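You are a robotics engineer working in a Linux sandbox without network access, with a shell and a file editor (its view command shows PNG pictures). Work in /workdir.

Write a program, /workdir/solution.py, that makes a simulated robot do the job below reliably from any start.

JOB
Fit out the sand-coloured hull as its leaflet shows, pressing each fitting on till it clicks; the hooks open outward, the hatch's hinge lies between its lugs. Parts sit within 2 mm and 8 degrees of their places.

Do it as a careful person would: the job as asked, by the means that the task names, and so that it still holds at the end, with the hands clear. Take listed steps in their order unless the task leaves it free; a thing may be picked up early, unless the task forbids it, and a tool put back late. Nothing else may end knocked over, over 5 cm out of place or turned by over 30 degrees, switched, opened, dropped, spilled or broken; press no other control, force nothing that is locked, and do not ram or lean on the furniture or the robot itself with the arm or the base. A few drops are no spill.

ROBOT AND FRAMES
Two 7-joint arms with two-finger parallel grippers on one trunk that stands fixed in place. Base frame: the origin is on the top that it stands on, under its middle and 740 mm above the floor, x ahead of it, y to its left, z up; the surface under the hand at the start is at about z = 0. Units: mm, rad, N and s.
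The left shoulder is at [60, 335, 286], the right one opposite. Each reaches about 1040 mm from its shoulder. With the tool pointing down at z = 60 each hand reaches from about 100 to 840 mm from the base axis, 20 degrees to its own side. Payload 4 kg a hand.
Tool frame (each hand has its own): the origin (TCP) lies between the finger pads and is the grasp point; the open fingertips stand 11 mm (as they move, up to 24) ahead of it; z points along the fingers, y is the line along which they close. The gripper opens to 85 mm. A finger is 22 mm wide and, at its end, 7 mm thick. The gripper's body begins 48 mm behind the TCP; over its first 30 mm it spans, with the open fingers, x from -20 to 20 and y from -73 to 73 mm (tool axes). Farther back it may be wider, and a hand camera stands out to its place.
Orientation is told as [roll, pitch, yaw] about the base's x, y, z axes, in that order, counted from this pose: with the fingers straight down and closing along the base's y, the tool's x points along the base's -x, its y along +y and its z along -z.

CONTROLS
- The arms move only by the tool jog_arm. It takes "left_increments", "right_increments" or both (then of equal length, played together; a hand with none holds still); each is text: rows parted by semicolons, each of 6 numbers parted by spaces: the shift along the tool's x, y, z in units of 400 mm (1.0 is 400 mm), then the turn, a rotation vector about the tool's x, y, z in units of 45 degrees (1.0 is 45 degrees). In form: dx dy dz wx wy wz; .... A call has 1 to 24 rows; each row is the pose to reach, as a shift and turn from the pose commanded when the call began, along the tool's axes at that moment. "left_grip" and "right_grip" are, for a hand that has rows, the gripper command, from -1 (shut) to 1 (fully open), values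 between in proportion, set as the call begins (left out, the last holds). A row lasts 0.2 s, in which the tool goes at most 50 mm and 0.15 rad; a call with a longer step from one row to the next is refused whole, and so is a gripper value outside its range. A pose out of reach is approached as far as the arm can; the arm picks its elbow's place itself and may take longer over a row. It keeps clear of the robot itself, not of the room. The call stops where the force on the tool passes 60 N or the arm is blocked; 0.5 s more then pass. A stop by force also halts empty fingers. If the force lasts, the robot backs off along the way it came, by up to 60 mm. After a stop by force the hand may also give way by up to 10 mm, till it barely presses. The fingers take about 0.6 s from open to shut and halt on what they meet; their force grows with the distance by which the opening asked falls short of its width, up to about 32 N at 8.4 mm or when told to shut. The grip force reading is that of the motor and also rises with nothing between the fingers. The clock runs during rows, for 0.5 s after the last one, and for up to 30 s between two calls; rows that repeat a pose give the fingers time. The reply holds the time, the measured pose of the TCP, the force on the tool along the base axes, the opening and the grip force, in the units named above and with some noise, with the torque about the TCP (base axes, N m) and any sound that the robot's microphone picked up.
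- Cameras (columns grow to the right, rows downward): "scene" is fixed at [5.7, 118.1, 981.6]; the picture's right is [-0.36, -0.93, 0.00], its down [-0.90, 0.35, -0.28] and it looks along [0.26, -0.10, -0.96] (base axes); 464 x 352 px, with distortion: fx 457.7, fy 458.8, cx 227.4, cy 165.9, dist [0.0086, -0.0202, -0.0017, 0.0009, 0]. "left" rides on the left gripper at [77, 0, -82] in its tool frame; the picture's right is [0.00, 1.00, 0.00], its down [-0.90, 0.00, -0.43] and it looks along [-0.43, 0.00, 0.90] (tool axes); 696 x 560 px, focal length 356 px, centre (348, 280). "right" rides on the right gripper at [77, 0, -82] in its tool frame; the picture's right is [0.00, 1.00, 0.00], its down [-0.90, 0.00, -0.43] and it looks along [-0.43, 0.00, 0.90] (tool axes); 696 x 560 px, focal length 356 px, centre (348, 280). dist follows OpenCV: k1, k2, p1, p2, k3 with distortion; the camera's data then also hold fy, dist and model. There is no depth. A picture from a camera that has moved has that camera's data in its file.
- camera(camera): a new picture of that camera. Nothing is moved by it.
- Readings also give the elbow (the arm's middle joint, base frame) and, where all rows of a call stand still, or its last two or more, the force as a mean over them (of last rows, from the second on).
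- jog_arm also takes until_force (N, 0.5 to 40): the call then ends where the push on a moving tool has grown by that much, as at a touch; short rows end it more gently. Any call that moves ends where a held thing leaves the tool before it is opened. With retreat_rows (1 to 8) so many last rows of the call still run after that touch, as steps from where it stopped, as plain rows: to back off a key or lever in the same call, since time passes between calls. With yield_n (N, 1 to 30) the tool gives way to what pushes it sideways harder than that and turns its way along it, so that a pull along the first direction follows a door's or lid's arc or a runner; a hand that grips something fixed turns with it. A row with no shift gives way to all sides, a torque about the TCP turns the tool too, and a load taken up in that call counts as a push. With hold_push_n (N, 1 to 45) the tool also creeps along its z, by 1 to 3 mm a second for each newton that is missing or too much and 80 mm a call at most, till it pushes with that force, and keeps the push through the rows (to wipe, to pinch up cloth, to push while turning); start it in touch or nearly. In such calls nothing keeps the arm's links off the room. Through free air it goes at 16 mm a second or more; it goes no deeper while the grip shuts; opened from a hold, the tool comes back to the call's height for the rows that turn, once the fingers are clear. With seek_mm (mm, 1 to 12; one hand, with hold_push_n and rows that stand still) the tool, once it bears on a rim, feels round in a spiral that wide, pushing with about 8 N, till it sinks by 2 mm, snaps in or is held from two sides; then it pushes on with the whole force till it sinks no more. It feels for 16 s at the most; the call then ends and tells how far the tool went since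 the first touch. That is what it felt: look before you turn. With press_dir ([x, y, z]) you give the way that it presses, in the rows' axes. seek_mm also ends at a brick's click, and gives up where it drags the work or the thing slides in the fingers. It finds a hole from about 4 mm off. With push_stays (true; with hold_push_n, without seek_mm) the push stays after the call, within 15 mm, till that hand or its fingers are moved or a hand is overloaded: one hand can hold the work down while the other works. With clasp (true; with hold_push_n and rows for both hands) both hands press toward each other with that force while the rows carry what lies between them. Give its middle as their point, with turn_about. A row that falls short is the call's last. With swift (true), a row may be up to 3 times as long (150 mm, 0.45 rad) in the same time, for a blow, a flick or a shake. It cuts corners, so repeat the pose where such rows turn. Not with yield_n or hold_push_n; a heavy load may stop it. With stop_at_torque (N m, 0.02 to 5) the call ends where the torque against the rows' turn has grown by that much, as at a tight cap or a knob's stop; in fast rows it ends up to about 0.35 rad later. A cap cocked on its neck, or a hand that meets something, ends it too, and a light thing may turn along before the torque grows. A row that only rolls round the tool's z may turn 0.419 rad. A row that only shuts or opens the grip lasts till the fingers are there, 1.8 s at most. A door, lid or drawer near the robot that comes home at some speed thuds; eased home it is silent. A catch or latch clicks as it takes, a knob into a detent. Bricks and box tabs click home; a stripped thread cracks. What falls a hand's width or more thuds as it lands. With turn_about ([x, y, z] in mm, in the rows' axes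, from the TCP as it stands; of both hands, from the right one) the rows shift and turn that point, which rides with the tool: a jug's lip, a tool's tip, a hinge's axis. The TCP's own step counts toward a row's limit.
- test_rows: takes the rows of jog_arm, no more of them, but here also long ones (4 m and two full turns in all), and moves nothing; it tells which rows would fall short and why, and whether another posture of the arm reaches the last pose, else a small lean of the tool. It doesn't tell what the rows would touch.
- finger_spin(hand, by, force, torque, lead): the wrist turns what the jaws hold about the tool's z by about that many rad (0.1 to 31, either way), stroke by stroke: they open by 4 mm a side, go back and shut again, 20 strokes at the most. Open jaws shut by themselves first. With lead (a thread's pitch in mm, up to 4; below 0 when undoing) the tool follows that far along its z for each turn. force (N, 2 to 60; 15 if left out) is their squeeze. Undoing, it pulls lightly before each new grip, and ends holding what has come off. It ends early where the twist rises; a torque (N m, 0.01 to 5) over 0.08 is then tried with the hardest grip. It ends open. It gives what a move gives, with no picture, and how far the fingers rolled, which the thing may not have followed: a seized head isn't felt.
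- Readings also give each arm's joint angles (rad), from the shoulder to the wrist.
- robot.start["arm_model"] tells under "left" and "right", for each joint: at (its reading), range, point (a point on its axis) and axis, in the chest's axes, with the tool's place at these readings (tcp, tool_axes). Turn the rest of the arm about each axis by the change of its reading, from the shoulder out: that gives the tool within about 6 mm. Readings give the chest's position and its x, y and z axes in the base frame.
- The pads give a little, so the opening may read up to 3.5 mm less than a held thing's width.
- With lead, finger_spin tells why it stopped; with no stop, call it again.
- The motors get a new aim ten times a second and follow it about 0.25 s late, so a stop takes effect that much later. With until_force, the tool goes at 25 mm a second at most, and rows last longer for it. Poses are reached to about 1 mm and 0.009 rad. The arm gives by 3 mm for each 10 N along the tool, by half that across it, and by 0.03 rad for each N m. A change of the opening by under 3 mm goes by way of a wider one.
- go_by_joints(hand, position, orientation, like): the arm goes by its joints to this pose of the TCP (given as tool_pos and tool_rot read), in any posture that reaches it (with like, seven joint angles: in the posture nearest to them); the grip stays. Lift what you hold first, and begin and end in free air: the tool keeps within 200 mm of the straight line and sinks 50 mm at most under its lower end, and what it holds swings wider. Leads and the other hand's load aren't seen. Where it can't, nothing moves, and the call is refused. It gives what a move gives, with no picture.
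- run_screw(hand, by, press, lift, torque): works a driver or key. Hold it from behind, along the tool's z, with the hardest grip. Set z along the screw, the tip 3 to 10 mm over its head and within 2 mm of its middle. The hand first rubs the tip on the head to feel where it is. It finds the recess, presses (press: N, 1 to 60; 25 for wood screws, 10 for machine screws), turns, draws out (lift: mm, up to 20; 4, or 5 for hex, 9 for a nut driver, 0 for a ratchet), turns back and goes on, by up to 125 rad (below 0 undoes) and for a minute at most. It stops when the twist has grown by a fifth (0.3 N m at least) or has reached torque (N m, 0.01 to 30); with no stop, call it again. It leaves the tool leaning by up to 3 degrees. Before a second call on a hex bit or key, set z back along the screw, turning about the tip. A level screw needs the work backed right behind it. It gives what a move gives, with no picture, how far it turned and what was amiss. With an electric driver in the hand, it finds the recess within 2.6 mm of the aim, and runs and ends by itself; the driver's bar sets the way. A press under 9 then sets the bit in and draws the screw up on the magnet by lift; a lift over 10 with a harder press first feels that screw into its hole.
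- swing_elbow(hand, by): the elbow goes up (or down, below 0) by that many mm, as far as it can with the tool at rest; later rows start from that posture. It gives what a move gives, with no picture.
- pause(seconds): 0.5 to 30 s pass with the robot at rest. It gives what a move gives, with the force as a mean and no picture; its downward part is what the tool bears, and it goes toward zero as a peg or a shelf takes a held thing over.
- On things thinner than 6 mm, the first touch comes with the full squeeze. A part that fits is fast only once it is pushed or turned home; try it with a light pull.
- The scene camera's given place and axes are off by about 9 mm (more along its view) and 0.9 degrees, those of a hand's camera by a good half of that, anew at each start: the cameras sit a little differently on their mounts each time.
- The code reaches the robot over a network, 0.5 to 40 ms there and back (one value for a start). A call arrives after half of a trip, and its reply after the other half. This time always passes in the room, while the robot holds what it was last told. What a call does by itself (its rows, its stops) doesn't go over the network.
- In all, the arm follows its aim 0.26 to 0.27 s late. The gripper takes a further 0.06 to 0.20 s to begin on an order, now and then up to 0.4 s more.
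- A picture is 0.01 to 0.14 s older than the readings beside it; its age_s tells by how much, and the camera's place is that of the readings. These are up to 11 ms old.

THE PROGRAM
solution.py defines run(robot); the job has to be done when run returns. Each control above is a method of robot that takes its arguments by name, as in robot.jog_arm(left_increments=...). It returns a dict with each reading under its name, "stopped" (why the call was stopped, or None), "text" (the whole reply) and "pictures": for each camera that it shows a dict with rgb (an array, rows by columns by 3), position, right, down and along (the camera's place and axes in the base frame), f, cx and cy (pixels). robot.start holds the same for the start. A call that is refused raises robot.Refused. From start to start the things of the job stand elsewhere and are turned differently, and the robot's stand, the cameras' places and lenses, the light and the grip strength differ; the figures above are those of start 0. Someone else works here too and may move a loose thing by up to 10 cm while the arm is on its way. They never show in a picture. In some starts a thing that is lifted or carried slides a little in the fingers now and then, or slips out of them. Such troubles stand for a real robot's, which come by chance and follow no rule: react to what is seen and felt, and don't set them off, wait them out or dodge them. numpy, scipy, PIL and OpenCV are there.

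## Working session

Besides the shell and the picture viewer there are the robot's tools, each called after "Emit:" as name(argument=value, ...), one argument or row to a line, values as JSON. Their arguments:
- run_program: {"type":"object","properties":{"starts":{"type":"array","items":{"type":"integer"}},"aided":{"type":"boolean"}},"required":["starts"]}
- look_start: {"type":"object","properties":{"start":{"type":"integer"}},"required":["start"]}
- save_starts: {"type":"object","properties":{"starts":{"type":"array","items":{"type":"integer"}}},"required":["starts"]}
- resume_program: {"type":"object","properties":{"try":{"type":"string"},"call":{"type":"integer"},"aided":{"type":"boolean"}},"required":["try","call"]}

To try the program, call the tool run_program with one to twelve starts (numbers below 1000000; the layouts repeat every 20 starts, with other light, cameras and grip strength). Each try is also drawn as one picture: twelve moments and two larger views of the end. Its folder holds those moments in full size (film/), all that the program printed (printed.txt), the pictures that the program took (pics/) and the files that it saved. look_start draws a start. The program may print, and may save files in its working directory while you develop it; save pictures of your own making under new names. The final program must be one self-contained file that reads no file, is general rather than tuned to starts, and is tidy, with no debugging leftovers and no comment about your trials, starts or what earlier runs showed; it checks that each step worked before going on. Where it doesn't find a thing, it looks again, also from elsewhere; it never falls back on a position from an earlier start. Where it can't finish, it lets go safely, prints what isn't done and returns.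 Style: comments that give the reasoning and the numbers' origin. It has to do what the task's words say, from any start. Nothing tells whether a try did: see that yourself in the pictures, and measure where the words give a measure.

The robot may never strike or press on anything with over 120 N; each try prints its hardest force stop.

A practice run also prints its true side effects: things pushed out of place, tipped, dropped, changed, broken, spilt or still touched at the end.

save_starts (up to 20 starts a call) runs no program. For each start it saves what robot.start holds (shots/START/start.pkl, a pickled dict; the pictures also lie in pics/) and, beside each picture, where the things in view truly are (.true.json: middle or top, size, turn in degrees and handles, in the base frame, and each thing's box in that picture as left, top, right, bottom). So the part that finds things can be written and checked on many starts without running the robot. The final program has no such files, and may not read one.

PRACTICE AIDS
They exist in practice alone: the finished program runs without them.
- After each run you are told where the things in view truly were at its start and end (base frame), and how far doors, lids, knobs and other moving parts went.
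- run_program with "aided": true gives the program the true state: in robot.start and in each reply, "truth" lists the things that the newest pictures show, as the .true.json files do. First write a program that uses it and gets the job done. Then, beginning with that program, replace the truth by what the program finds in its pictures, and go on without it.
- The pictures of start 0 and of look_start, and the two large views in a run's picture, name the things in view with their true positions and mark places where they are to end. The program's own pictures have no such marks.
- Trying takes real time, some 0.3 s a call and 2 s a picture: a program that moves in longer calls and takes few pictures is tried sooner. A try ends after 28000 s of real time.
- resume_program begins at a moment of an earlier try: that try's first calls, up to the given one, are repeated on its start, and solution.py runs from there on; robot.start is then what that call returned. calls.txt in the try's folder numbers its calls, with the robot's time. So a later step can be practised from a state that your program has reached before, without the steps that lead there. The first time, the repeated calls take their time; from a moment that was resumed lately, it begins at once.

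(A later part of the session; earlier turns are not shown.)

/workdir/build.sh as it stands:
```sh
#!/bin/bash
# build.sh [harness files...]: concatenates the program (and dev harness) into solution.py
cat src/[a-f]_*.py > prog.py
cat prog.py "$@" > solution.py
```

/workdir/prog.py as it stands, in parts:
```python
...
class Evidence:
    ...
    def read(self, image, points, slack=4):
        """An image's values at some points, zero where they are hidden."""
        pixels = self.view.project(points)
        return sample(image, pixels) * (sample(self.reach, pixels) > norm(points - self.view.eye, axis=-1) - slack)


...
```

```bash
cd /workdir; sed -n 1,260p src/c_vision.py
```

```text
# --------------------------------------------------------------------- vision

TABLE_TINT = np.float32([0.84, 1, 1.12])  # the table's blue beside a neutral white
BLUR = 0.3  # pixels by which a soft lens lets the bright side of an edge eat into the dark one

# Which colours a known solid may show, so that they are no sign of a loose fitting.
SHOWS = {"green": ("green", "dark"), "dark": ("dark",), "red": ("red",), "sand": ("sand", "dark"),
         "lit sand": ("sand",), "pin": ("dark",), "white": ("white",), "metal": ("white",), "table": (),
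         "finger": ("dark", "green"), "any": ("green", "dark", "red", "white", "sand")}


def contrast(colour, r, g, b):
    """Measures of which one falls by about one from a paint to what usually lies behind it."""
    total = r + g + b + 0.2
    darkness, redness, greenness = -np.log(b + 0.05), (r - g) / total, (g - b) / total
    if colour in ("dark", "green"):
        return np.array([darkness, -6 * redness])  # against the table, against shaded sand
    if colour == "green on dark":
        return np.array([darkness, -darkness, -6 * redness, 6 * greenness])
    return np.array([3 * {"red": redness, "pin": b - r}.get(colour, r - b)])


def sample(image, pixels):
    """Interpolated values at (..., 2) pixels; zero outside the picture."""
    rows = np.float32(pixels).reshape(-1, 2)
    rows = np.vstack([rows, np.zeros((1024 - len(rows) % 1024, 2), np.float32)]).reshape(-1, 1024, 2)
    values = cv2.remap(image, rows, None, cv2.INTER_LINEAR).reshape(-1, *image.shape[2:])
    return values[:pixels.size // 2].reshape(pixels.shape[:-1] + image.shape[2:])


class Camera:
    """What is known of one hand camera: its given place on the tool, its mounting error, its white balance."""

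    def __init__(self):
        self.given, self.mount, self.tint, self.calibrated = None, np.eye(4), TABLE_TINT, False

    def balanced(self, rgb):
        """The picture scaled so that the table has its true tint and a brightness of one."""
        pixels = rgb[::4, ::4].reshape(-1, 3) + 1
        bright = pixels[pixels[:, 1] > 0.55 * np.percentile(pixels[:, 1], 90)]
        blueness = bright[:, 2] / bright[:, 0]
        table = np.median(bright[blueness > 0.93 * np.percentile(blueness, 95)], 0)
        if table[2] > 1.15 * table[0]:  # else no table is in view, and the last tint holds
            self.tint = table / table[1]
        return rgb * np.float32(TABLE_TINT / self.tint / table[1])


class View:
    """One picture: where it was taken from, and how well each pixel matches each colour."""

    def __init__(self, picture, camera, tool, opening):
        # A picture's own place and the tool's reading scatter apart by half a millimetre.  Going by
        # the tool alone keeps what is seen in the same frame as what the arm is told.
        if camera.given is None:
            axes = Rotation.from_matrix(np.c_[picture["right"], picture["down"], picture["along"]]).as_matrix()
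            camera.given = inverse(tool) @ frame(picture["position"], axes)
        self.camera, self.given = camera, tool @ camera.given
        self.focal, self.centre = picture["f"], np.array([picture["cx"], picture["cy"]])
        self.fingers = [solid.moved(tool) for solid in finger_solids(opening)]
        self.image = cv2.GaussianBlur(camera.balanced(np.float32(picture["rgb"])), (0, 0), 0.7)
        r, g, b = cv2.split(self.image)
        light = (r + g + b) / 3
        redder, bluer = (r - g) / (light + 0.06), (b - g) / (light + 0.06)
        warm = redder - bluer
        # Thresholds lie midway between the kit's paints and the table, lit or in shade.
        red = ramp(redder + bluer, 0.18, 0.32) * ramp(redder, 0.1, 0.2)  # glare pales it, but it keeps this hue
        glare = ramp(light, 0.35, 0.5)  # green is this light only where it mirrors the lamps, and then it is paler
        green = ramp(bluer - 0.05 * glare, -0.1, -0.2) * ramp(redder, 0.02, -0.06)
        sand = ramp(warm, 0.17, 0.3) * ramp(redder, 0, 0.06) * (1 - red)
        dark = ramp(light + abs(warm), 0.66, 0.5) * (1 - np.maximum.reduce([red, green, sand]))
        dark = np.maximum(dark, ramp(light, 0.2, 0.14) * (1 - red - green))  # black mirrors the hull's tint
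        white = ramp(light, 0.6, 0.75) * ramp(abs(warm - 0.04), 0.2, 0.12)
        table = ramp(warm, -0.14, -0.2) * ramp(light, 0.45, 0.6)
        self.colour = dict(red=red, green=green, sand=sand, dark=dark, white=white, table=table)
        self.black = ramp(light, 0.38, 0.26)  # darker than grey metal or white in shade
        self.blends = {}

    def likeness(self, colours):
        if colours not in self.blends:
            self.blends[colours] = np.minimum(sum(self.colour[c] for c in colours), 1)
        return self.blends[colours]

    @property
    def pose(self):
        return self.given @ self.camera.mount

    @property
    def eye(self):
        return self.pose[:3, 3]

    def project(self, points):
        local = apply(inverse(self.pose), points)
        return local[..., :2] / np.maximum(local[..., 2:], 1) * self.focal + self.centre

    def rays(self, pixels):
        return unit(np.c_[(pixels - self.centre) / self.focal, np.ones(len(pixels))]) @ self.pose[:3, :3].T

    def shows(self, pixels, margin=3):
        size = np.array(self.image.shape[1::-1])
        return ((pixels >= margin) & (pixels < size - 1 - margin)).all(-1)


def outline(shape, pose, view, others):
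    """The visible points of a thing's outline, with their pixels, outward normals and colours."""
    sight = shape.spots - apply(inverse(pose), view.eye)
    rim = np.flatnonzero((sight * shape.face1).sum(1) * (sight * shape.face2).sum(1) < 0)
    rim = rim[view.shows(view.project(apply(pose, shape.spots[rim])), 6)]
    points = apply(pose, shape.spots[rim])
    pixels, depth = view.project(points), norm(sight[rim], axis=1)
    normals = np.cross(sight[rim], shape.along[rim])
    normals *= np.sign((normals * (shape.face1 + shape.face2)[rim]).sum(1))[:, None]
    normals = unit((normals @ pose[:3, :3].T @ view.pose[:3, :3])[:, :2])
    # An edge counts if its own colour lies just inside it, and another one behind it just outside.
    solids = shape.at(pose) + others + view.fingers
    colours = np.array([s.colour for s in solids] + ["none"])
    own = colours[shape.owner[rim]]
    probes = pixels + normals * np.array([-2, -0.4, 0.4, 2])[:, None, None]
    reach, met = (a.reshape(4, -1) for a in cast(solids, view.eye, view.rays(probes.reshape(-1, 2))))
    inside = (colours[met] == own) & (met < len(shape.solids))
    outside = (colours[met] != own) & (colours[met] != "finger") & ((reach > depth - 2) | (own == "pin"))
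    keep = inside[:2].all(0) & outside[2:].all(0)
    own = np.where((own == "green") & np.isin(colours[met[3]], ("dark", "metal")), "green on dark", own)
    return points[keep], pixels[keep], normals[keep], own[keep]


def edge_offsets(view, pixels, normals, colours, reach):
    """How far along each normal the picture's edge lies, in pixels; NaN where there is none."""
    steps = np.arange(-reach - 2.5, reach + 2.6, 0.5)
    line = pixels[:, None] + normals[:, None] * steps[:, None]
    profile = sample(view.image, line)
    leaving = np.zeros((len(line), len(steps) - 8))
    for colour in set(colours):
        these = colours == colour
        level = contrast(colour, *np.moveaxis(profile[these], 2, 0))
        inside = 1 if colour == "pin" else sample(view.likeness(SHOWS[colour.split()[0]]), line[these, :-8])
        leaving[these] = np.minimum((level[..., :-8] - level[..., 8:]).max(0), 1) * np.sqrt(inside)
    slope = norm(profile[:, 6:-2] - profile[:, 2:-6], axis=2)
    before, here, after, leaving = slope[:, :-2], slope[:, 1:-1], slope[:, 2:], leaving[:, 1:-1]
    # The steepest place of a change from the thing's colour to another, the nearer the better.
    merit = ((here >= before) & (here > after) & (leaving > 0.2)) * np.sqrt(here) * leaving
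    best = (merit * np.exp(-(steps[5:-5] / reach) ** 2)).argmax(1)
    a, b, c, merit = (v[np.arange(len(best)), best] for v in (before, here, after, merit))
    return np.where(merit > 0, steps[5:-5][best] + 0.25 * (a - c) / np.minimum(a - 2 * b + c, -1e-9), np.nan)


def freedom(shift, spin, axes=np.eye(3), pivot=np.zeros(3)):
    """A pose's likely errors as columns: mm along, and degrees about, axes through a pivot beside its origin."""
    modes = np.kron(np.eye(2), axes) * np.r_[np.broadcast_to(shift, 3), np.broadcast_to(spin, 3) * DEG]
    modes[:3, 3:] = np.cross(pivot, modes[3:, 3:].T).T
    return modes


def refine(shape, prior, modes, views, others, reaches=(6, 4, 3, 2), calibrate=None):
    """Lay a shape's outline on the pictures' edges.

    The pose may leave `prior` along the columns of `modes`; the mount of the camera
    `calibrate` is fitted with it.  Returns the pose and the share of the visible
    outline that then lies on an edge.
    """
    pose, count = prior, modes.shape[1]
    mount_modes = freedom(6, 0.6)  # as the robot's data sheet gives the mounting error
    state = np.zeros(count + 7)  # the pose, the mount, and how far blur shifts all edges outward
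    if calibrate:
        state[count:-1] = np.linalg.solve(mount_modes, difference(calibrate.mount, np.eye(4)))
    for reach in reaches:
        slopes, offsets = [np.zeros((0, len(state)))], [np.zeros(0)]
        for view in views:
            points, pixels, normals, colours = outline(shape, pose, view, others)
            if len(points):
                # How each edge point moves along its normal, in pixels, as the thing or the camera moves.
                axes, sight = view.pose[:3, :3], points - view.eye
                tilt = -((pixels - view.centre) * normals).sum(1) / view.focal
                push = np.c_[normals, tilt] @ axes.T * (view.focal / (sight @ axes[:, 2]))[:, None]
                by_thing = np.c_[push, np.cross(points - pose[:3, 3], push)] @ modes
                by_mount = -np.c_[push @ axes, np.cross(sight, push) @ axes] @ mount_modes
                by_blur = np.where(colours == "pin", -BLUR, BLUR)  # pins are the dark side of the hull's edges
                slopes.append(np.c_[by_thing, by_mount * (view.camera is calibrate), by_blur])
                offsets.append(edge_offsets(view, pixels, normals, colours, reach) - by_blur * state[-1])
        slopes, offsets = np.vstack(slopes), np.concatenate(offsets)
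        expected, found = len(offsets), np.isfinite(offsets)
        slopes, offsets = slopes[found], offsets[found]
        step = np.zeros(len(state))
        for scale in (reach / 2, reach / 3, reach / 4, reach / 4):
            # Stray edges lose their weight.  Neighbours err alike, so each counts as good to a pixel only.
            weighted = slopes.T / (1 + ((offsets - slopes @ step) / scale) ** 2)
            step = np.linalg.solve(weighted @ slopes + np.eye(len(state)), weighted @ offsets - state)
        state += step
        pose = nudged(prior, modes @ state[:count])
        if calibrate:
            calibrate.mount = nudged(np.eye(4), mount_modes @ state[count:-1])
    return pose, (abs(offsets - slopes @ step) < 1).sum() / (expected + 10)


class Evidence:
    """What a view shows beyond the things already known."""

    def __init__(self, view, known):
        self.view = view
        height, width = view.image.shape[:2]
        rows, columns = np.arange(1, height, 3), np.arange(1, width, 3)
        self.rays = view.rays(grid(rows, columns)[:, ::-1]).reshape(len(rows), len(columns), 3)
        self.reach = np.full((height, width), 5000, np.float32)
        self.fresh = {colour: view.colour[colour].copy() for colour in SHOWS["any"]}
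        self.explain(known + view.fingers)

    def explain(self, solids):
        """Take these solids as known from now on."""
        def spread(values):  # to full size, and 3 px wider for the models' errors
            small = cv2.dilate(np.float32(values).reshape(self.rays.shape[:2]), np.ones((3, 3)))
            return cv2.resize(small, self.reach.shape[::-1], interpolation=cv2.INTER_NEAREST)

        reach, met = cast(solids, self.view.eye, self.rays.reshape(-1, 3))
        self.reach = np.minimum(self.reach, -spread(-np.minimum(reach, 5000)))
        self.counted = {}
        surface = self.rays * np.minimum(reach, 5000).reshape(*self.rays.shape[:2], 1)
        level = abs(unit(np.cross(*np.gradient(surface, axis=(0, 1))))[..., 2].ravel()) > 0.9
        names = np.array([solid.colour for solid in solids] + ["table"])[met]
        names = np.where(level & (names == "sand"), "lit sand", names)
        for colour, fresh in self.fresh.items():
            fresh *= 1 - spread(np.isin(names, [name for name in SHOWS if colour in SHOWS[name]]))
        self.fresh["dark"] *= 1 - spread(np.isin(names, ("metal", "white"))) * (1 - self.view.black)

    def votes(self, colours):
        """Per pixel: +1 for these colours unexplained, -1 for other colours, 0 if it cannot be told."""
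        if colours not in self.counted:
            self.counted[colours] = np.minimum(sum(self.fresh[c] for c in colours), 1) + self.view.likeness(colours) - 1
        return self.counted[colours]

    def read(self, image, points, slack=4):
        """An image's values at some points, zero where they are hidden."""
        pixels = self.view.project(points)
        return sample(image, pixels) * (sample(self.reach, pixels) > norm(points - self.view.eye, axis=-1) - slack)


def find_slab(evidence, colour, size, height, area, cover=(), before=None):
    """The pose of a level rectangle of one colour and the share of it seen, from a plan of the area.

    Colours that may `cover` it count neither way.  A pose known `before` stands
    unless another one explains clearly more.
    """
    cell = 3.0
    xs, ys, offsets = np.arange(*area[0], cell), np.arange(*area[1], cell), np.arange(-55, 56) * cell

    def votes(points):
        total = sum(e.read(e.votes((colour,)) + e.view.likeness(cover), points) for e in evidence)
        return np.float32(np.clip(total, -1, 1))

    def stencil(angle):  # the rectangle counts for the colour, a rim round it against
        beyond = (abs(grid(offsets, offsets) @ turn(Z * angle)[:2, :2]) - np.array(size) / 2).max(1)
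        return np.float32(((beyond < 0) - 0.5 * ((beyond > 0) & (beyond < 8))) / (beyond < 0).sum())

    plan, options = votes(grid(xs, ys, [height])).reshape(len(xs), -1), []
    for angle in np.arange(-90, 90, 3) * DEG:
        score = cv2.filter2D(plan, -1, stencil(angle).reshape(len(offsets), -1), borderType=cv2.BORDER_CONSTANT)
        i, j = np.unravel_index(score.argmax(), score.shape)
        options.append((frame((xs[i], ys[j], 0), turn(Z * angle)), score[i, j]))
    best = max(options, key=lambda option: option[1])
    if before is not None:
        seen = votes(apply(before, grid(offsets, offsets, [height]))) @ stencil(0)
        if seen > -0.2 and best[1] < max(seen + 0.1, 0.45):
```

View /workdir/v/m3.png

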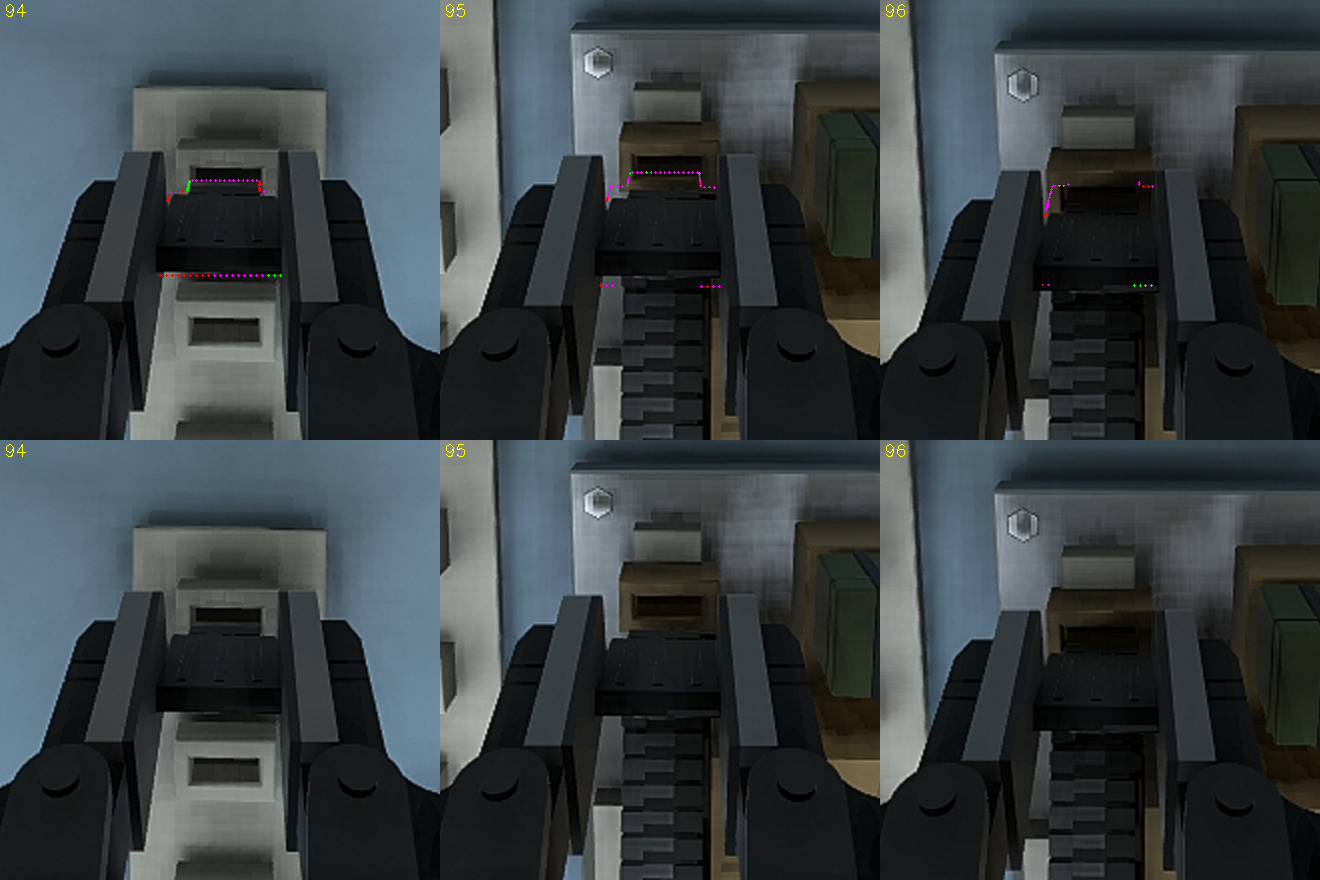

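```bash
cd /workdir; ./build.sh; cmp prog.py solution.py && python -c "import ast;ast.parse(open('solution.py').read())" && wc -l solution.py; grep -n -i "start\b\|trial\|debug\|open(\|truth\|pickle" solution.py | head -30; python -m pyflakes solution.py 2>/dev/null; md5sum solution.py
```

```text
1897 solution.py
226:    for start in np.linspace(np.pi, -15 * DEG, 7)[:-1]:
227:        arc = [(r, start - part * 32.5 * DEG) for r in (4.3, 10.5) for part in (0, 0.5, 1)]
864:        self.robot, self.readings, self.sounds = robot, dict(robot.start), []
1044:    def swing(self, start, end, cloud, obstacles):
1046:        tops = max(start[0][2, 3], end[0][2, 3]) + np.array([0, 40, 90, 160, 250])
1047:        arches = [[self.station(raised(tool, top - tool[2, 3]), q) for tool, q in (start, end)] for top in tops]
1049:        return next((way for way in ways if all(way) and self.clear([start, *way], cloud, obstacles, 15)), None)
1051:    def explore(self, start, end, cloud, obstacles):
1059:        random, trees = np.random.default_rng(0), ([[start]], [[end]])
1065:        hubs = [start[1], end[1], self.rest()[1], [0.6, 0.7, 0, 1.2, 0, 1.2, 0]]  # the last reaches out past the trunk
1079:    def glide(self, start, end, cloud, obstacles, via):
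1081:        corners = np.array([start[0][:3, 3], *via, end[0][:3, 3]])
1086:        postures = [start[1] + t * (end[1] - start[1]) for t in run / run[-1]]
1598:    def detour(self, start, end):
1600:        a, b = apply(inverse(self.hull), [start, end])[:, :2]
fc08db288766913f8f942716d974bc41  solution.py
```

```bash
cd /workdir; sed -n 260,434p src/c_vision.py; cat src/e_plan.py
```

```text
        if seen > -0.2 and best[1] < max(seen + 0.1, 0.45):
            return before, 1.0
    return best


def sightings(evidence, area):
    """Places over the area where the views agree on a fitting's colours, the plainest first."""
    cell = 3.0  # below the flap's thickness, so that none slips between the cells
    axes = [np.arange(*area[0], cell), np.arange(*area[1], cell), np.arange(2, 90, cell)]
    points = grid(*axes)
    yes, no = np.zeros((2, len(points)), np.int8)
    for e in evidence:
        for some in np.array_split(np.flatnonzero(no < 2), 16):  # in portions, to spare memory
            vote = e.read(e.votes(("green", "red", "dark")), points[some])
            yes[some] += vote > 0.4
            no[some] += vote < -0.6
    taken = (yes >= 2 + 2 * no) & (no < 2)
    density = ndimage.gaussian_filter(np.float32(taken).reshape([len(a) for a in axes]), 5 / cell, mode="constant")
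    peaks = np.flatnonzero((density == ndimage.maximum_filter(density, 7)) & (density > 0.08))
    places = []
    for peak in peaks[np.argsort(-density.ravel()[peaks])]:
        lump = points[taken]
        place = points[peak]
        for _ in range(3):  # slide to the middle of the lump
            place = lump[norm(lump - place, axis=1) < 20].mean(0)
        places.append(place)
    return places


def apart(turns, axes, others):
    """The angles between one orientation of a fitting and others, if some turns of it count as the same."""
    traces = [((axes @ same[:3, :3]) * others).sum((-2, -1)) for same in turns]
    return np.arccos(np.clip((np.max(traces, 0) - 1) / 2, -1, 1))


def lookalikes(kind):
    return [flip @ twin for flip in kind.flips for twin in kind.twins]


@functools.cache
def orientations(kind):
    """Outlines a fitting may have: each face, edge or corner of a cube down, turned in steps of 15 degrees."""
    kept, same = np.eye(3)[None], lookalikes(kind)
    for down in sorted(grid(*[[-1, 0, 1]] * 3), key=norm)[1:]:
        for yaw in np.arange(0, 360, 15) * DEG:
            axes = turn(Z * yaw) @ aligned(unit(down), -Z)
            if apart(same, axes, kept).min() > 10 * DEG:
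                kept = np.vstack([kept, axes[None]])
    return kept


def guesses(kind, place, evidence):
    """Rough poses near a place, best first, each with the area (mm2) that its silhouettes explain."""
    shape, axes = kind.shape, orientations(kind)
    cell = (shape.radius + 1) / 16  # each silhouette is drawn on 33 x 33 cells
    shifts = grid(*[np.arange(-12, 12.1, 2)] * 3)
    play = int(21 / cell) + 1  # the longest of these shifts, in cells
    span = np.arange(-16 - play, 17 + play) * cell
    score = np.zeros((len(axes), len(shifts)), np.float32)
    for e in evidence:
        sight = place - e.view.eye
        basis = aligned(Z, unit(sight))
        patch = e.read(e.votes(kind.colours), place + grid(span, span) @ basis[:, :2].T, shape.radius)
        windows = np.lib.stride_tricks.sliding_window_view(np.float32(patch).reshape(len(span), -1), (33, 33))
        drawn = np.zeros((len(axes), 33, 33), np.uint8)
        for solid in shape.solids:
            local = (solid.corners - shape.middle) @ axes.swapaxes(1, 2) @ basis
            flat = local[..., 1::-1] / (1 + local[..., 2:] / norm(sight)) / cell + 16
            for canvas, corners in zip(drawn, np.ascontiguousarray(flat * 16, np.int32)):
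                cv2.fillConvexPoly(canvas, cv2.convexHull(corners), 1, shift=4)
        overlap = np.float32(drawn).reshape(len(axes), -1) @ windows.reshape(-1, 33 * 33).T
        i, j = np.rint(shifts @ basis[:, :2] / cell).astype(int).T + play
        score += overlap[:, i * (2 * play + 1) + j] * cell ** 2
    score *= np.where(abs(axes[:, 2]).max(1) > 0.99, 1, 0.93)[:, None]  # things mostly lie on a face
    best, poses = score.max(1), []
    while len(poses) < 5 and best.max() > max(0.8 * score.max(), 0):
        i = best.argmax()
        poses.append((best[i], frame(place + shifts[score[i].argmax()] - axes[i] @ shape.middle, axes[i])))
        best[apart(lookalikes(kind), axes[i], axes) < 28 * DEG] = 0
    return poses


def covered(kind, pose, view, others):
    """The pixels, one to a square millimetre, at which a fitting should be in sight."""
    middle = apply(pose, kind.shape.middle)
    span = np.arange(-kind.shape.radius, kind.shape.radius)
    points = middle + grid(span, span) @ aligned(Z, unit(middle - view.eye))[:, :2].T
    met = cast(kind.shape.at(pose) + others + view.fingers, view.eye, unit(points - view.eye))[1]
    pixels = view.project(points[(met >= 0) & (met < len(kind.shape.solids))])
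    return pixels[view.shows(pixels)]


def agreement(kind, pose, views, others):
    """The share of a fitting's place that shows its colours; a glimpse of it counts for little."""
    like = np.concatenate([sample(v.likeness(kind.colours), covered(kind, pose, v, others)) for v in views])
    return (like.sum() + 50) / (len(like) + 50)


def markings(kind, pose, views, others):
    """From -1 to 1: how well the holes and straps that should be in sight agree with the pictures."""
    if not kind.marks:
        return 0
    spots, normals, steps, dark = (np.array(column, float) for column in zip(*kind.marks))
    points = apply(pose, [spots, spots + steps, spots - steps])
    total, weight = 0, 0.5
    for view in views:
        sight, pixels = points - view.eye, view.project(points)
        reach = cast(others + view.fingers, view.eye, unit(sight).reshape(-1, 3))[0].reshape(3, -1)
        facing = -(unit(sight[0]) * (normals @ pose[:3, :3].T)).sum(1)
        trust = np.maximum(facing - 0.2, 0) * (view.shows(pixels) & (reach > norm(sight, axis=2))).all(0)
        mark, *ground = sample(view.image, pixels)[..., 1]
        total += trust @ (dark * (2 * ramp(mark / (np.min(ground, 0) + 0.01), 0.97, 0.75) - 1))
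        weight += trust.sum()
    return total / weight


def settled(kind, pose):
    """The pose in which a fitting lies squarely on the table, if it nearly does; else None."""
    down = min(kind.stands, key=lambda direction: pose[2, :3] @ direction)
    lying, middle = kind.lying(down), apply(pose, kind.shape.middle)
    if pose[2, :3] @ unit(down) > -np.cos(15 * DEG) or abs(middle[2] - apply(lying, kind.shape.middle)[2]) > 3:
        return None
    return frame(middle * [1, 1, 0], aligned(pose[:3, :3] @ down, -Z) @ pose[:3, :3] @ lying[:3, :3].T) @ lying


def possible(kind, pose, others):
    """Whether a fitting rests on something and is not sunk in it; a foot in its socket is a quarter of it."""
    points = apply(pose, kind.cloud[:, :3])
    gaps = np.min([solid.distance(points) for solid in [*others, TABLE] if solid.colour != "any"], 0)
    return gaps.min() < 5 and (gaps < -1.5).mean() < 0.35


def recognise(kinds, place, evidence, others):
    """The (kind, pose) that best explains what the views show at a place, or None."""
    near = place + grid(*[[-4, 0, 4]] * 3)
    evidence = [e for e in evidence if e.read(e.votes(("green", "red", "dark")), near).max() > 0.4]
    evidence = sorted(evidence, key=lambda e: norm(e.view.eye - place))[:4]
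    views = [e.view for e in evidence]
    if len(views) < 2:
        return None
    share = {c: np.mean([e.read(e.fresh[c], near) for e in evidence]) for c in ("green", "red", "dark")}
    shown = {c for c in share if share[c] > 0.12 * sum(share.values())}
    rough = [(area, kind, pose) for kind in kinds
             if kind.colours[0] in shown or kind is WHEEL and "dark" in shown  # its tyre may be all that shows
             for area, pose in guesses(kind, place, evidence)]

    def tried(kind, pose, shift, spin, reaches):
        """(merit, kind, pose): the area explained, weighted by how well edges and marks agree.  Upright wins a tie."""
        for _ in range(2):  # a half-way fit gets a second go from where it has come to
            modes = freedom(shift, spin, pivot=pose[:3, :3] @ kind.shape.middle)
            pose, matched = refine(kind.shape, pose, modes, views, others, reaches)
            if not 0.35 < matched < 0.65:
                break
        votes = np.concatenate([sample(e.votes(kind.colours), covered(kind, pose, e.view, others)) for e in evidence])
        # Before dark parts of the hull its colours tell little; then its edges have to fit all the better.
        if matched < 0.5 or votes.sum() < max(0.9 - matched, 0.15) * len(votes) or not possible(kind, pose, others):
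            return 0, kind, pose
        weight = (0.5 + matched) * (1 + 0.25 * markings(kind, pose, views, others)) * (1 + 0.03 * pose[2, 2])
        return votes.sum() * weight, kind, pose

    def best(options):
        return max(options, key=lambda option: option[0], default=(0, None, None))

    options = [tried(kind, pose, 4, 10, (8, 6, 4, 3, 2)) for area, kind, pose in rough
               if area > 0.7 * max(r[0] for r in rough)]
    merit, kind, pose = best(options)
    if merit == 0:
        return None
    for flip in kind.flips:
        options.append(tried(kind, pose @ flip, 1.5, 4, (4, 3, 2)))
        square = settled(kind, options[-1][2])
        if square is not None:  # a thing is far likelier to lie squarely than a little askew
            merit, _, square = tried(kind, square, (1.5, 1.5, 0.1), (0.1, 0.1, 4), (4, 3, 2))
            options.append((1.12 * merit, kind, square))
    return best(options)[1:]
# --------------------------------------------------------------------- grasps

FINGER_GAP = 1.2  # the least room at the fingers: what the pictures and the arm may be off together
STEEPEST = 58 * DEG  # leaning farther, the gripper's body comes down to the table
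APPROACH = 30  # from this far back the hand goes in a straight line


@functools.cache
def grasps(kind):
    """Every way to hold a fitting: the tool's poses in its frame, the widths, and how poor each hold is."""
    poses, widths, costs = [], [], []
    offset, depth = grid(np.arange(-15, 16, 3), np.r_[2.5:10:0.5, 10:36:1.5]).T
    for rank, (closing, width, points) in enumerate(kind.pinches):
        middle = points.mean(0)
        points, spots = points - middle, kind.shape.spots - middle
        proud = spots[abs(spots @ closing) > width / 2 + 0.7]  # the pads must not meet these first
        for angle in np.arange(0, 360, 10) * DEG:
            along = turn(closing * angle) @ (-Z if abs(closing[2]) < 0.5 else X)
            side = np.cross(closing, along)
            tip = (points @ along).min() + depth

            def between(some, margin):
                return (abs(some @ side - offset[:, None]) < 11 + margin) & (some @ along < tip[:, None] + margin)

            held = between(points, 0)
            area = held.sum(1)
            centre = held @ points / np.maximum(area, 1)[:, None] + middle
            lever = abs(np.cross(centre, closing)[:, 2])
            # Best is a large patch, in the middle of the pads and in line with the push; a square
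            # centimetre is plenty.  The first pinch is the one the camera sees the fitting best in.
            cost = (-np.log(np.clip(area, 1, 100) / min(len(points), 100)) + 0.03 * lever + 0.02 * abs(offset)
                    + 0.01 * depth + 0.4 * (rank > 0 and kind is not WHEEL))
            for i in np.flatnonzero((area >= 10) & ~between(proud, 2).any(1) & (tip - (spots @ along).min() < 55)):
                origin = middle + side * offset[i] + along * (tip[i] - tip_lead(width))
                for s in (1, -1):  # the camera on either side; over a hook's mouth, the bend hides its peg
                    poses.append(frame(origin, np.c_[s * side, s * closing, along]))
                    widths.append(width)
                    costs.append(cost[i] + 0.4 * (kind is HOOK) * max(s * side[0], 0))
    return np.array(poses), np.array(widths), np.array(costs)


def leaning(tools, widths):
    """A cost for each tool pose that grows with its lean; infinite if the fingers would meet the table."""
    x, y, z, height = tools[:, 2].T
    tilt = np.arccos(np.clip(-z, -1, 1))
    lowest = height + z * tip_lead(widths) - 11 * abs(x) - (widths / 2 + 7) * abs(y)
    allowed = (tilt < STEEPEST) & (lowest > FINGER_GAP + TABLE.high[2])
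    return np.where(allowed, (tilt / (50 * DEG)) ** 2 + abs(y), np.inf)


def room(tool, width, spares, obstacles):
    """(spare opening, least gap) for the hand to come in, shut and leave again; None if it does not fit."""
    shut = obstacles.gap(carried(tool, hand_cloud(width)), 5)
    options = []
    for spare in spares:
        gap = shut
        for back in (0, 6, 15, APPROACH):
            if gap >= FINGER_GAP:
                gap = obstacles.gap(carried(backed(tool, back), hand_cloud(width + spare)), gap)
        if gap >= FINGER_GAP:
            options.append((min(gap, spare / 2), spare, gap))
    return max(options)[1:] if options else None


@dataclass
class Goal:
    """Where a fitting may be taken: any of several poses that share one cost."""
    cost: float
    poses: list
    seat: bool = False


@dataclass
class Stop:
    """One end of a transfer: the fitting's pose, the arm's joints and the fingers' spare opening."""
    pose: np.ndarray
    joints: np.ndarray
    spare: float
    cost: float


@dataclass
class Transfer:
    arm: Arm
    grasp: np.ndarray
    width: float
    pick: Stop
    place: Stop
    seat: bool


def reach(arm, pose, grasp, width, spares, obstacles):
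    """The Stop at which an arm holds a fitting that stands at `pose`, or None."""
    tool = pose @ grasp
    if arm.solve(tool, 0) is None and arm.solve(tool, 0.7) is None and arm.solve(tool, -0.7) is None:
        return None
    fit = room(tool, width, spares, obstacles)
    joints = fit and arm.posture(tool, obstacles, also=(backed(tool, APPROACH), raised(tool, APPROACH)))
    if joints is None:
        return None
    cramped = 5 - min(fit[1], fit[0] / 2) + 0.5 * (12 - obstacles.gap(carried(tool, PALM), 12))
    stretched = max(1 - joints[3], 0)
    return Stop(pose, joints, fit[0], 0.07 * cramped + 3 * stretched + 0.2 * abs(joints[2]))


def release(arm, goal, grasp, width, obstacles):
    """The first Stop among a goal's poses that an arm can reach with a given grasp, or None."""
    stops = (reach(arm, pose, grasp, width, (8, 4), obstacles) for pose in goal.poses)
    return next(filter(None, stops), None)


def can_right(kind, pose, arms):
    """Whether a hand can lean toward the side of a fitting that is to come up next, as it must to turn it."""
    if pose[2, 2] > 0.5:
        return True
    top = pose[:3, :3] @ (Z if pose[2, 2] > -0.5 else -kind.stands[1])
    along = -unit(Z + 1.2 * top)
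    closing = unit(np.cross(Z, top))
    place = pose[:3, 3] * [1, 1, 0] + 10 * Z - 22 * along
    tools = [frame(place, np.c_[np.cross(s * closing, along), s * closing, along]) for s in (1, -1)]
    return any(obstacles.gap(carried(tool, PALM)) > 5
               and arm.posture(tool, obstacles, [raised(tool, APPROACH)]) is not None
               for arm, _, obstacles in arms for tool in tools)


def plan(kind, pose, goals, arms, jitter):
    """The cheapest Transfer of a fitting to one of the goals, or None.

    arms: (arm, cost of using it, its obstacles).  jitter, a cost for each grasp, varies the choice.
    """
    poses, widths, costs = grasps(kind)
    costs = costs + 0.5 * leaning(pose @ poses, widths) + jitter
    picks, best, found = {}, np.inf, None
    for goal in sorted(goals, key=lambda goal: goal.cost):
        totals, patience = costs + goal.cost + leaning(goal.poses[0] @ poses, widths), 3000
        for i, (arm, extra, obstacles) in itertools.product(np.argsort(totals), arms):
            if totals[i] > best - 0.1 or totals[i] == np.inf or patience < 0:
                break
            if totals[i] + extra < best - 0.1:
                if (arm, i) not in picks:
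                    picks[arm, i] = reach(arm, pose, poses[i], widths[i], (14, 7), obstacles)
                pick = picks[arm, i]
                place = pick and release(arm, goal, poses[i], widths[i], obstacles)
                patience -= len(goal.poses) if pick else 0
                if place:
                    cost = totals[i] + extra + pick.cost + place.cost + 0.02 * abs(pick.joints - place.joints).max()
                    if cost < best:
                        best, found = cost, Transfer(arm, poses[i], widths[i], pick, place, goal.seat)
    return found
```

Emit:
run_program(
  starts=[1000,1021,1042,1063,1084,1105],
  aided=false,
)

```text
start 1000: the program ran to its end; ended at 900 s after 491 calls; force stops 0; side effects: none; picture: runs/031_start1000/film.png
truly, at the start (base frame, mm): large mud flap middle [277.0, 317.0, 27.0], turned -85.0 degrees; large mud flap middle [280.0, 281.0, 27.0], turned -85.0 degrees; large mud flap middle [283.0, 246.0, 27.0], turned -85.0 degrees; large mud flap middle [286.0, 210.0, 27.0], turned -85.0 degrees; large tow hook middle [290.0, 170.0, 26.0], turned -85.0 degrees; large tow hook middle [293.0, 134.0, 26.0], turned -85.0 degrees; large spare wheel middle [163.0, -157.0, 7.0], turned 144.0 degrees; large armour plate middle [206.0, 228.0, 5.0], turned -176.0 degrees; large hatch cover middle [274.0, -117.0, 6.0], turned 142.0 degrees; large stowage box middle [179.0, 56.0, 11.0], turned -175.0 degrees; large sand-coloured hull middle [415.0, 65.0, 36.0], turned -90.0 degrees; leaflet middle [606.0, 59.0, 133.0], turned -91.0 degrees; fittings rack middle [285.0, 228.0, 8.0], turned -85.0 degrees; road wheel middle [409.0, -268.0, 10.0], turned -90.0 degrees; road wheel middle [337.0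, -268.0, 10.0], turned -90.0 degrees; toothed drive wheel middle [481.0, -268.0, 10.0], turned -90.0 degrees
truly, at the end (base frame, mm): large mud flap middle [363.0, 217.0, 35.0], turned -91.0 degrees; large mud flap middle [467.0, 216.0, 35.0], turned -90.0 degrees; large mud flap middle [362.0, -97.0, 35.0], turned -90.0 degrees; large mud flap middle [466.0, -98.0, 35.0], turned -90.0 degrees; large tow hook middle [398.0, -99.0, 43.0], turned -90.0 degrees; large tow hook middle [430.0, -99.0, 43.0], turned -90.0 degrees; large spare wheel middle [415.0, -60.0, 59.0], turned 171.0 degrees; large armour plate middle [415.0, 40.0, 57.0], turned 90.0 degrees; large hatch cover middle [415.0, 127.0, 58.0], turned -90.0 degrees; large stowage box middle [415.0, 222.0, 41.0], turned 90.0 degrees
Note: heard: pop
All ten fittings have clicked on and sit in their places.

start 1021: the program ran to its end; ended at 1225 s after 684 calls; force stops 0; side effects: none; picture: runs/031_start1021/film.png
truly, at the start (base frame, mm): large mud flap middle [297.0, 349.0, 27.0], turned -91.0 degrees; large mud flap middle [296.0, 313.0, 27.0], turned -91.0 degrees; large mud flap middle [295.0, 277.0, 27.0], turned -91.0 degrees; large mud flap middle [295.0, 241.0, 27.0], turned -91.0 degrees; large tow hook middle [294.0, 202.0, 26.0], turned -91.0 degrees; large tow hook middle [302.0, 99.0, 19.0], turned 76.0 degrees; large spare wheel middle [233.0, 100.0, 7.0], turned -26.0 degrees; large armour plate middle [242.0, -69.0, 5.0], turned 102.0 degrees; large hatch cover middle [210.0, 219.0, 6.0], turned 172.0 degrees; large stowage box middle [272.0, 19.0, 11.0], turned 97.0 degrees; large sand-coloured hull middle [415.0, 115.0, 36.0], turned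 -90.0 degrees; leaflet middle [608.0, 89.0, 133.0], turned -92.0 degrees; road wheel middle [409.0, -218.0, 10.0], turned -90.0 degrees; road wheel middle [337.0, -218.0, 10.0], turned -90.0 degrees; fittings rack middle [295.0, 259.0, 8.0], turned -91.0 degrees; toothed drive wheel middle [481.0, -218.0, 10.0], turned -90.0 degrees
truly, at the end (base frame, mm): large mud flap middle [363.0, 266.0, 35.0], turned 90.0 degrees; large mud flap middle [467.0, 267.0, 35.0], turned -90.0 degrees; large mud flap middle [364.0, -48.0, 35.0], turned -89.0 degrees; large mud flap middle [468.0, -47.0, 35.0], turned -92.0 degrees; large tow hook middle [400.0, -49.0, 43.0], turned -90.0 degrees; large tow hook middle [432.0, -49.0, 43.0], turned -91.0 degrees; large spare wheel middle [416.0, -11.0, 59.0], turned 23.0 degrees; large armour plate middle [415.0, 89.0, 57.0], turned 90.0 degrees; large hatch cover middle [415.0, 176.0, 58.0], turned -90.0 degrees; large stowage box middle [415.0, 271.0, 41.0], turned 90.0 degrees
Note: mud flap: it slipped out of the fingers
Note: mud flap: it does not sit on its place
All ten fittings have clicked on and sit in their places.

start 1042: the program ran to its end; ended at 951 s after 545 calls; force stops 0; side effects: none; picture: runs/031_start1042/film.png
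truly, at the start (base frame, mm): large mud flap middle [290.0, 340.0, 27.0], turned -100.0 degrees; large mud flap middle [284.0, 305.0, 27.0], turned -100.0 degrees; large mud flap middle [278.0, 269.0, 27.0], turned -100.0 degrees; large mud flap middle [272.0, 234.0, 27.0], turned -100.0 degrees; large tow hook middle [288.0, 66.0, 19.0], turned 8.0 degrees; large tow hook middle [260.0, 159.0, 26.0], turned -100.0 degrees; large spare wheel middle [366.0, 374.0, 7.0], turned -98.0 degrees; large armour plate middle [223.0, 1.0, 5.0], turned -28.0 degrees; large hatch cover middle [300.0, 4.0, 6.0], turned -63.0 degrees; large stowage box middle [269.0, -99.0, 11.0], turned 145.0 degrees; large sand-coloured hull middle [415.0, 115.0, 36.0], turned -90.0 degrees; leaflet middle [608.0, 153.0, 133.0], turned -91.0 degrees; fittings rack middle [275.0, 251.0, 8.0], turned -100.0 degrees; road wheel middle [337.0, -218.0, 10.0], turned -90.0 degrees; road wheel middle [409.0, -218.0, 10.0], turned -90.0 degrees; road wheel middle [265.0, -218.0, 10.0], turned -90.0 degrees
truly, at the end (base frame, mm): large mud flap middle [364.0, 267.0, 35.0], turned -90.0 degrees; large mud flap middle [468.0, 267.0, 35.0], turned -90.0 degrees; large mud flap middle [364.0, -47.0, 35.0], turned 89.0 degrees; large mud flap middle [468.0, -47.0, 35.0], turned 90.0 degrees; large tow hook middle [432.0, -49.0, 43.0], turned -90.0 degrees; large tow hook middle [400.0, -49.0, 43.0], turned -90.0 degrees; large spare wheel middle [416.0, -10.0, 59.0], turned -147.0 degrees; large armour plate middle [416.0, 90.0, 57.0], turned 90.0 degrees; large hatch cover middle [416.0, 177.0, 58.0], turned -90.0 degrees; large stowage box middle [416.0, 272.0, 41.0], turned -90.0 degrees
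Note: stowage box: it slipped out of the fingers
All ten fittings have clicked on and sit in their places.

start 1063: the program ran to its end; ended at 1123 s after 597 calls; force stops 0; side effects: none; picture: runs/031_start1063/film.png
truly, at the start (base frame, mm): large mud flap middle [272.0, 302.0, 27.0], turned -92.0 degrees; large mud flap middle [271.0, 266.0, 27.0], turned -92.0 degrees; large mud flap middle [270.0, 230.0, 27.0], turned -92.0 degrees; large mud flap middle [269.0, 194.0, 27.0], turned -92.0 degrees; large tow hook middle [285.0, 143.0, 24.0], turned 144.0 degrees; large tow hook middle [218.0, 16.0, 19.0], turned 51.0 degrees; large spare wheel middle [295.0, 50.0, 7.0], turned -10.0 degrees; large armour plate middle [177.0, -172.0, 5.0], turned 57.0 degrees; large hatch cover middle [390.0, -196.0, 6.0], turned 86.0 degrees; large stowage box middle [142.0, 112.0, 11.0], turned -92.0 degrees; large sand-coloured hull middle [415.0, 65.0, 36.0], turned -90.0 degrees; leaflet middle [635.0, -2.0, 133.0], turned -88.0 degrees; road wheel middle [409.0, -268.0, 10.0], turned -90.0 degrees; road wheel middle [337.0, -268.0, 10.0], turned -90.0 degrees; toothed drive wheel middle [481.0, -268.0, 10.0], turned -90.0 degrees; road wheel middle [265.0, -268.0, 10.0], turned -90.0 degrees
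truly, at the end (base frame, mm): large mud flap middle [362.0, 217.0, 35.0], turned -90.0 degrees; large mud flap middle [466.0, 217.0, 35.0], turned -89.0 degrees; large mud flap middle [363.0, -97.0, 35.0], turned -93.0 degrees; large mud flap middle [467.0, -97.0, 35.0], turned -91.0 degrees; large tow hook middle [399.0, -98.0, 43.0], turned -90.0 degrees; large tow hook middle [431.0, -98.0, 43.0], turned -90.0 degrees; large spare wheel middle [415.0, -60.0, 59.0], turned -71.0 degrees; large armour plate middle [415.0, 40.0, 57.0], turned 90.0 degrees; large hatch cover middle [415.0, 127.0, 58.0], turned -91.0 degrees; large stowage box middle [414.0, 222.0, 41.0], turned -90.0 degrees
Note: hatch cover: it is not to be found
Note: heard: pop
All ten fittings have clicked on and sit in their places.

start 1084: the program ran to its end; ended at 927 s after 508 calls; force stops 0; side effects: none; picture: runs/031_start1084/film.png
truly, at the start (base frame, mm): large mud flap middle [280.0, 262.0, 27.0], turned -94.0 degrees; large mud flap middle [278.0, 226.0, 27.0], turned -94.0 degrees; large mud flap middle [276.0, 190.0, 27.0], turned -94.0 degrees; large mud flap middle [273.0, 154.0, 27.0], turned -94.0 degrees; large tow hook middle [271.0, 115.0, 26.0], turned -94.0 degrees; large tow hook middle [268.0, 79.0, 26.0], turned -94.0 degrees; large spare wheel middle [235.0, -113.0, 7.0], turned -135.0 degrees; large armour plate middle [187.0, 97.0, 5.0], turned -127.0 degrees; large hatch cover middle [202.0, 231.0, 6.0], turned 85.0 degrees; large stowage box middle [149.0, 26.0, 11.0], turned 63.0 degrees; fittings rack middle [274.0, 172.0, 8.0], turned -94.0 degrees; large sand-coloured hull middle [415.0, 65.0, 36.0], turned -90.0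 degrees; leaflet middle [628.0, 18.0, 133.0], turned -90.0 degrees; road wheel middle [409.0, -268.0, 10.0], turned -90.0 degrees; road wheel middle [337.0, -268.0, 10.0], turned -90.0 degrees
truly, at the end (base frame, mm): large mud flap middle [364.0, 218.0, 35.0], turned -90.0 degrees; large mud flap middle [468.0, 217.0, 35.0], turned -90.0 degrees; large mud flap middle [363.0, -96.0, 35.0], turned -91.0 degrees; large mud flap middle [467.0, -97.0, 35.0], turned -91.0 degrees; large tow hook middle [399.0, -98.0, 43.0], turned -90.0 degrees; large tow hook middle [431.0, -98.0, 43.0], turned -90.0 degrees; large spare wheel middle [415.0, -60.0, 59.0], turned 179.0 degrees; large armour plate middle [415.0, 40.0, 57.0], turned -91.0 degrees; large hatch cover middle [416.0, 127.0, 58.0], turned -90.0 degrees; large stowage box middle [416.0, 222.0, 41.0], turned -90.0 degrees
Note: armour plate: it slipped out of the fingers
Note: heard: pop
Note: heard: pop
All ten fittings have clicked on and sit in their places.

start 1105: the program ran to its end; ended at 1083 s after 611 calls; force stops 0; side effects: none; picture: runs/031_start1105/film.png
truly, at the start (base frame, mm): large mud flap middle [255.0, 323.0, 27.0], turned -86.0 degrees; large mud flap middle [257.0, 287.0, 27.0], turned -86.0 degrees; large mud flap middle [260.0, 251.0, 27.0], turned -86.0 degrees; large mud flap middle [263.0, 215.0, 27.0], turned -86.0 degrees; large tow hook middle [278.0, 78.0, 19.0], turned 88.0 degrees; large tow hook middle [302.0, 140.0, 13.0], turned 6.0 degrees; large spare wheel middle [160.0, 227.0, 7.0], turned -22.0 degrees; large armour plate middle [172.0, -50.0, 5.0], turned 25.0 degrees; large hatch cover middle [289.0, -109.0, 6.0],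 turned -123.0 degrees; large stowage box middle [251.0, -40.0, 11.0], turned -92.0 degrees; large sand-coloured hull middle [415.0, 65.0, 36.0], turned -90.0 degrees; leaflet middle [618.0, 69.0, 133.0], turned -95.0 degrees; fittings rack middle [261.0, 233.0, 8.0], turned -86.0 degrees; road wheel middle [409.0, -268.0, 10.0], turned -90.0 degrees; road wheel middle [337.0, -268.0, 10.0], turned -90.0 degrees; toothed drive wheel middle [481.0, -268.0, 10.0], turned -90.0 degrees
truly, at the end (base frame, mm): large mud flap middle [364.0, 217.0, 35.0], turned -91.0 degrees; large mud flap middle [468.0, 217.0, 35.0], turned -91.0 degrees; large mud flap middle [362.0, -97.0, 35.0], turned -91.0 degrees; large mud flap middle [466.0, -97.0, 35.0], turned -90.0 degrees; large tow hook middle [430.0, -98.0, 43.0], turned -90.0 degrees; large tow hook middle [398.0, -98.0, 43.0], turned -90.0 degrees; large spare wheel middle [415.0, -60.0, 59.0], turned -100.0 degrees; large armour plate middle [415.0, 40.0, 57.0], turned 90.0 degrees; large hatch cover middle [416.0, 127.0, 58.0], turned -90.0 degrees; large stowage box middle [416.0, 222.0, 41.0], turned -90.0 degrees
Note: tow hook: it slipped out of the fingers
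All ten fittings have clicked on and sit in their places.
```

View /workdir/runs/031_start1063/film.png

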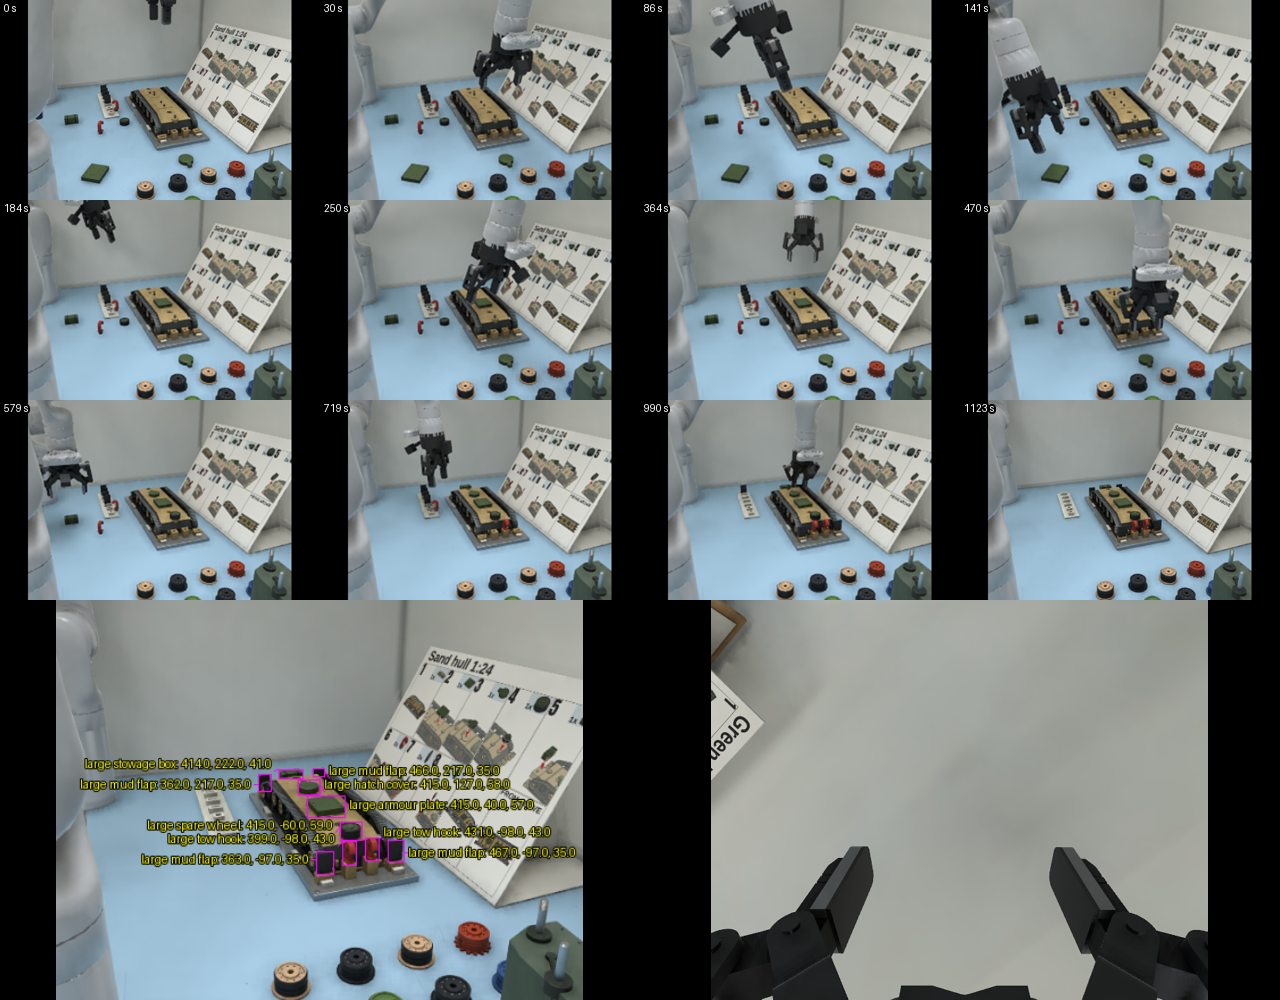

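```bash
cd /workdir; cat runs/031_start1063/printed.txt; head -5 runs/031_start1063/calls.txt | cut -c1-200; ls runs/031_start1063/pics | grep png | wc -l; ls runs/031_start1063/film
```

```text
Note: hatch cover: it is not to be found
Note: heard: pop
All ten fittings have clicked on and sit in their places.
1 2.5 s go_by_joints
2 8.4 s jog_arm
3 14.3 s jog_arm
4 20.3 s go_by_joints
5 29.9 s go_by_joints
133
00_0s.png
01_30s.png
02_86s.png
03_141s.png
04_184s.png
05_250s.png
06_364s.png
07_470s.png
08_579s.png
09_719s.png
10_990s.png
11_1123s.png
```

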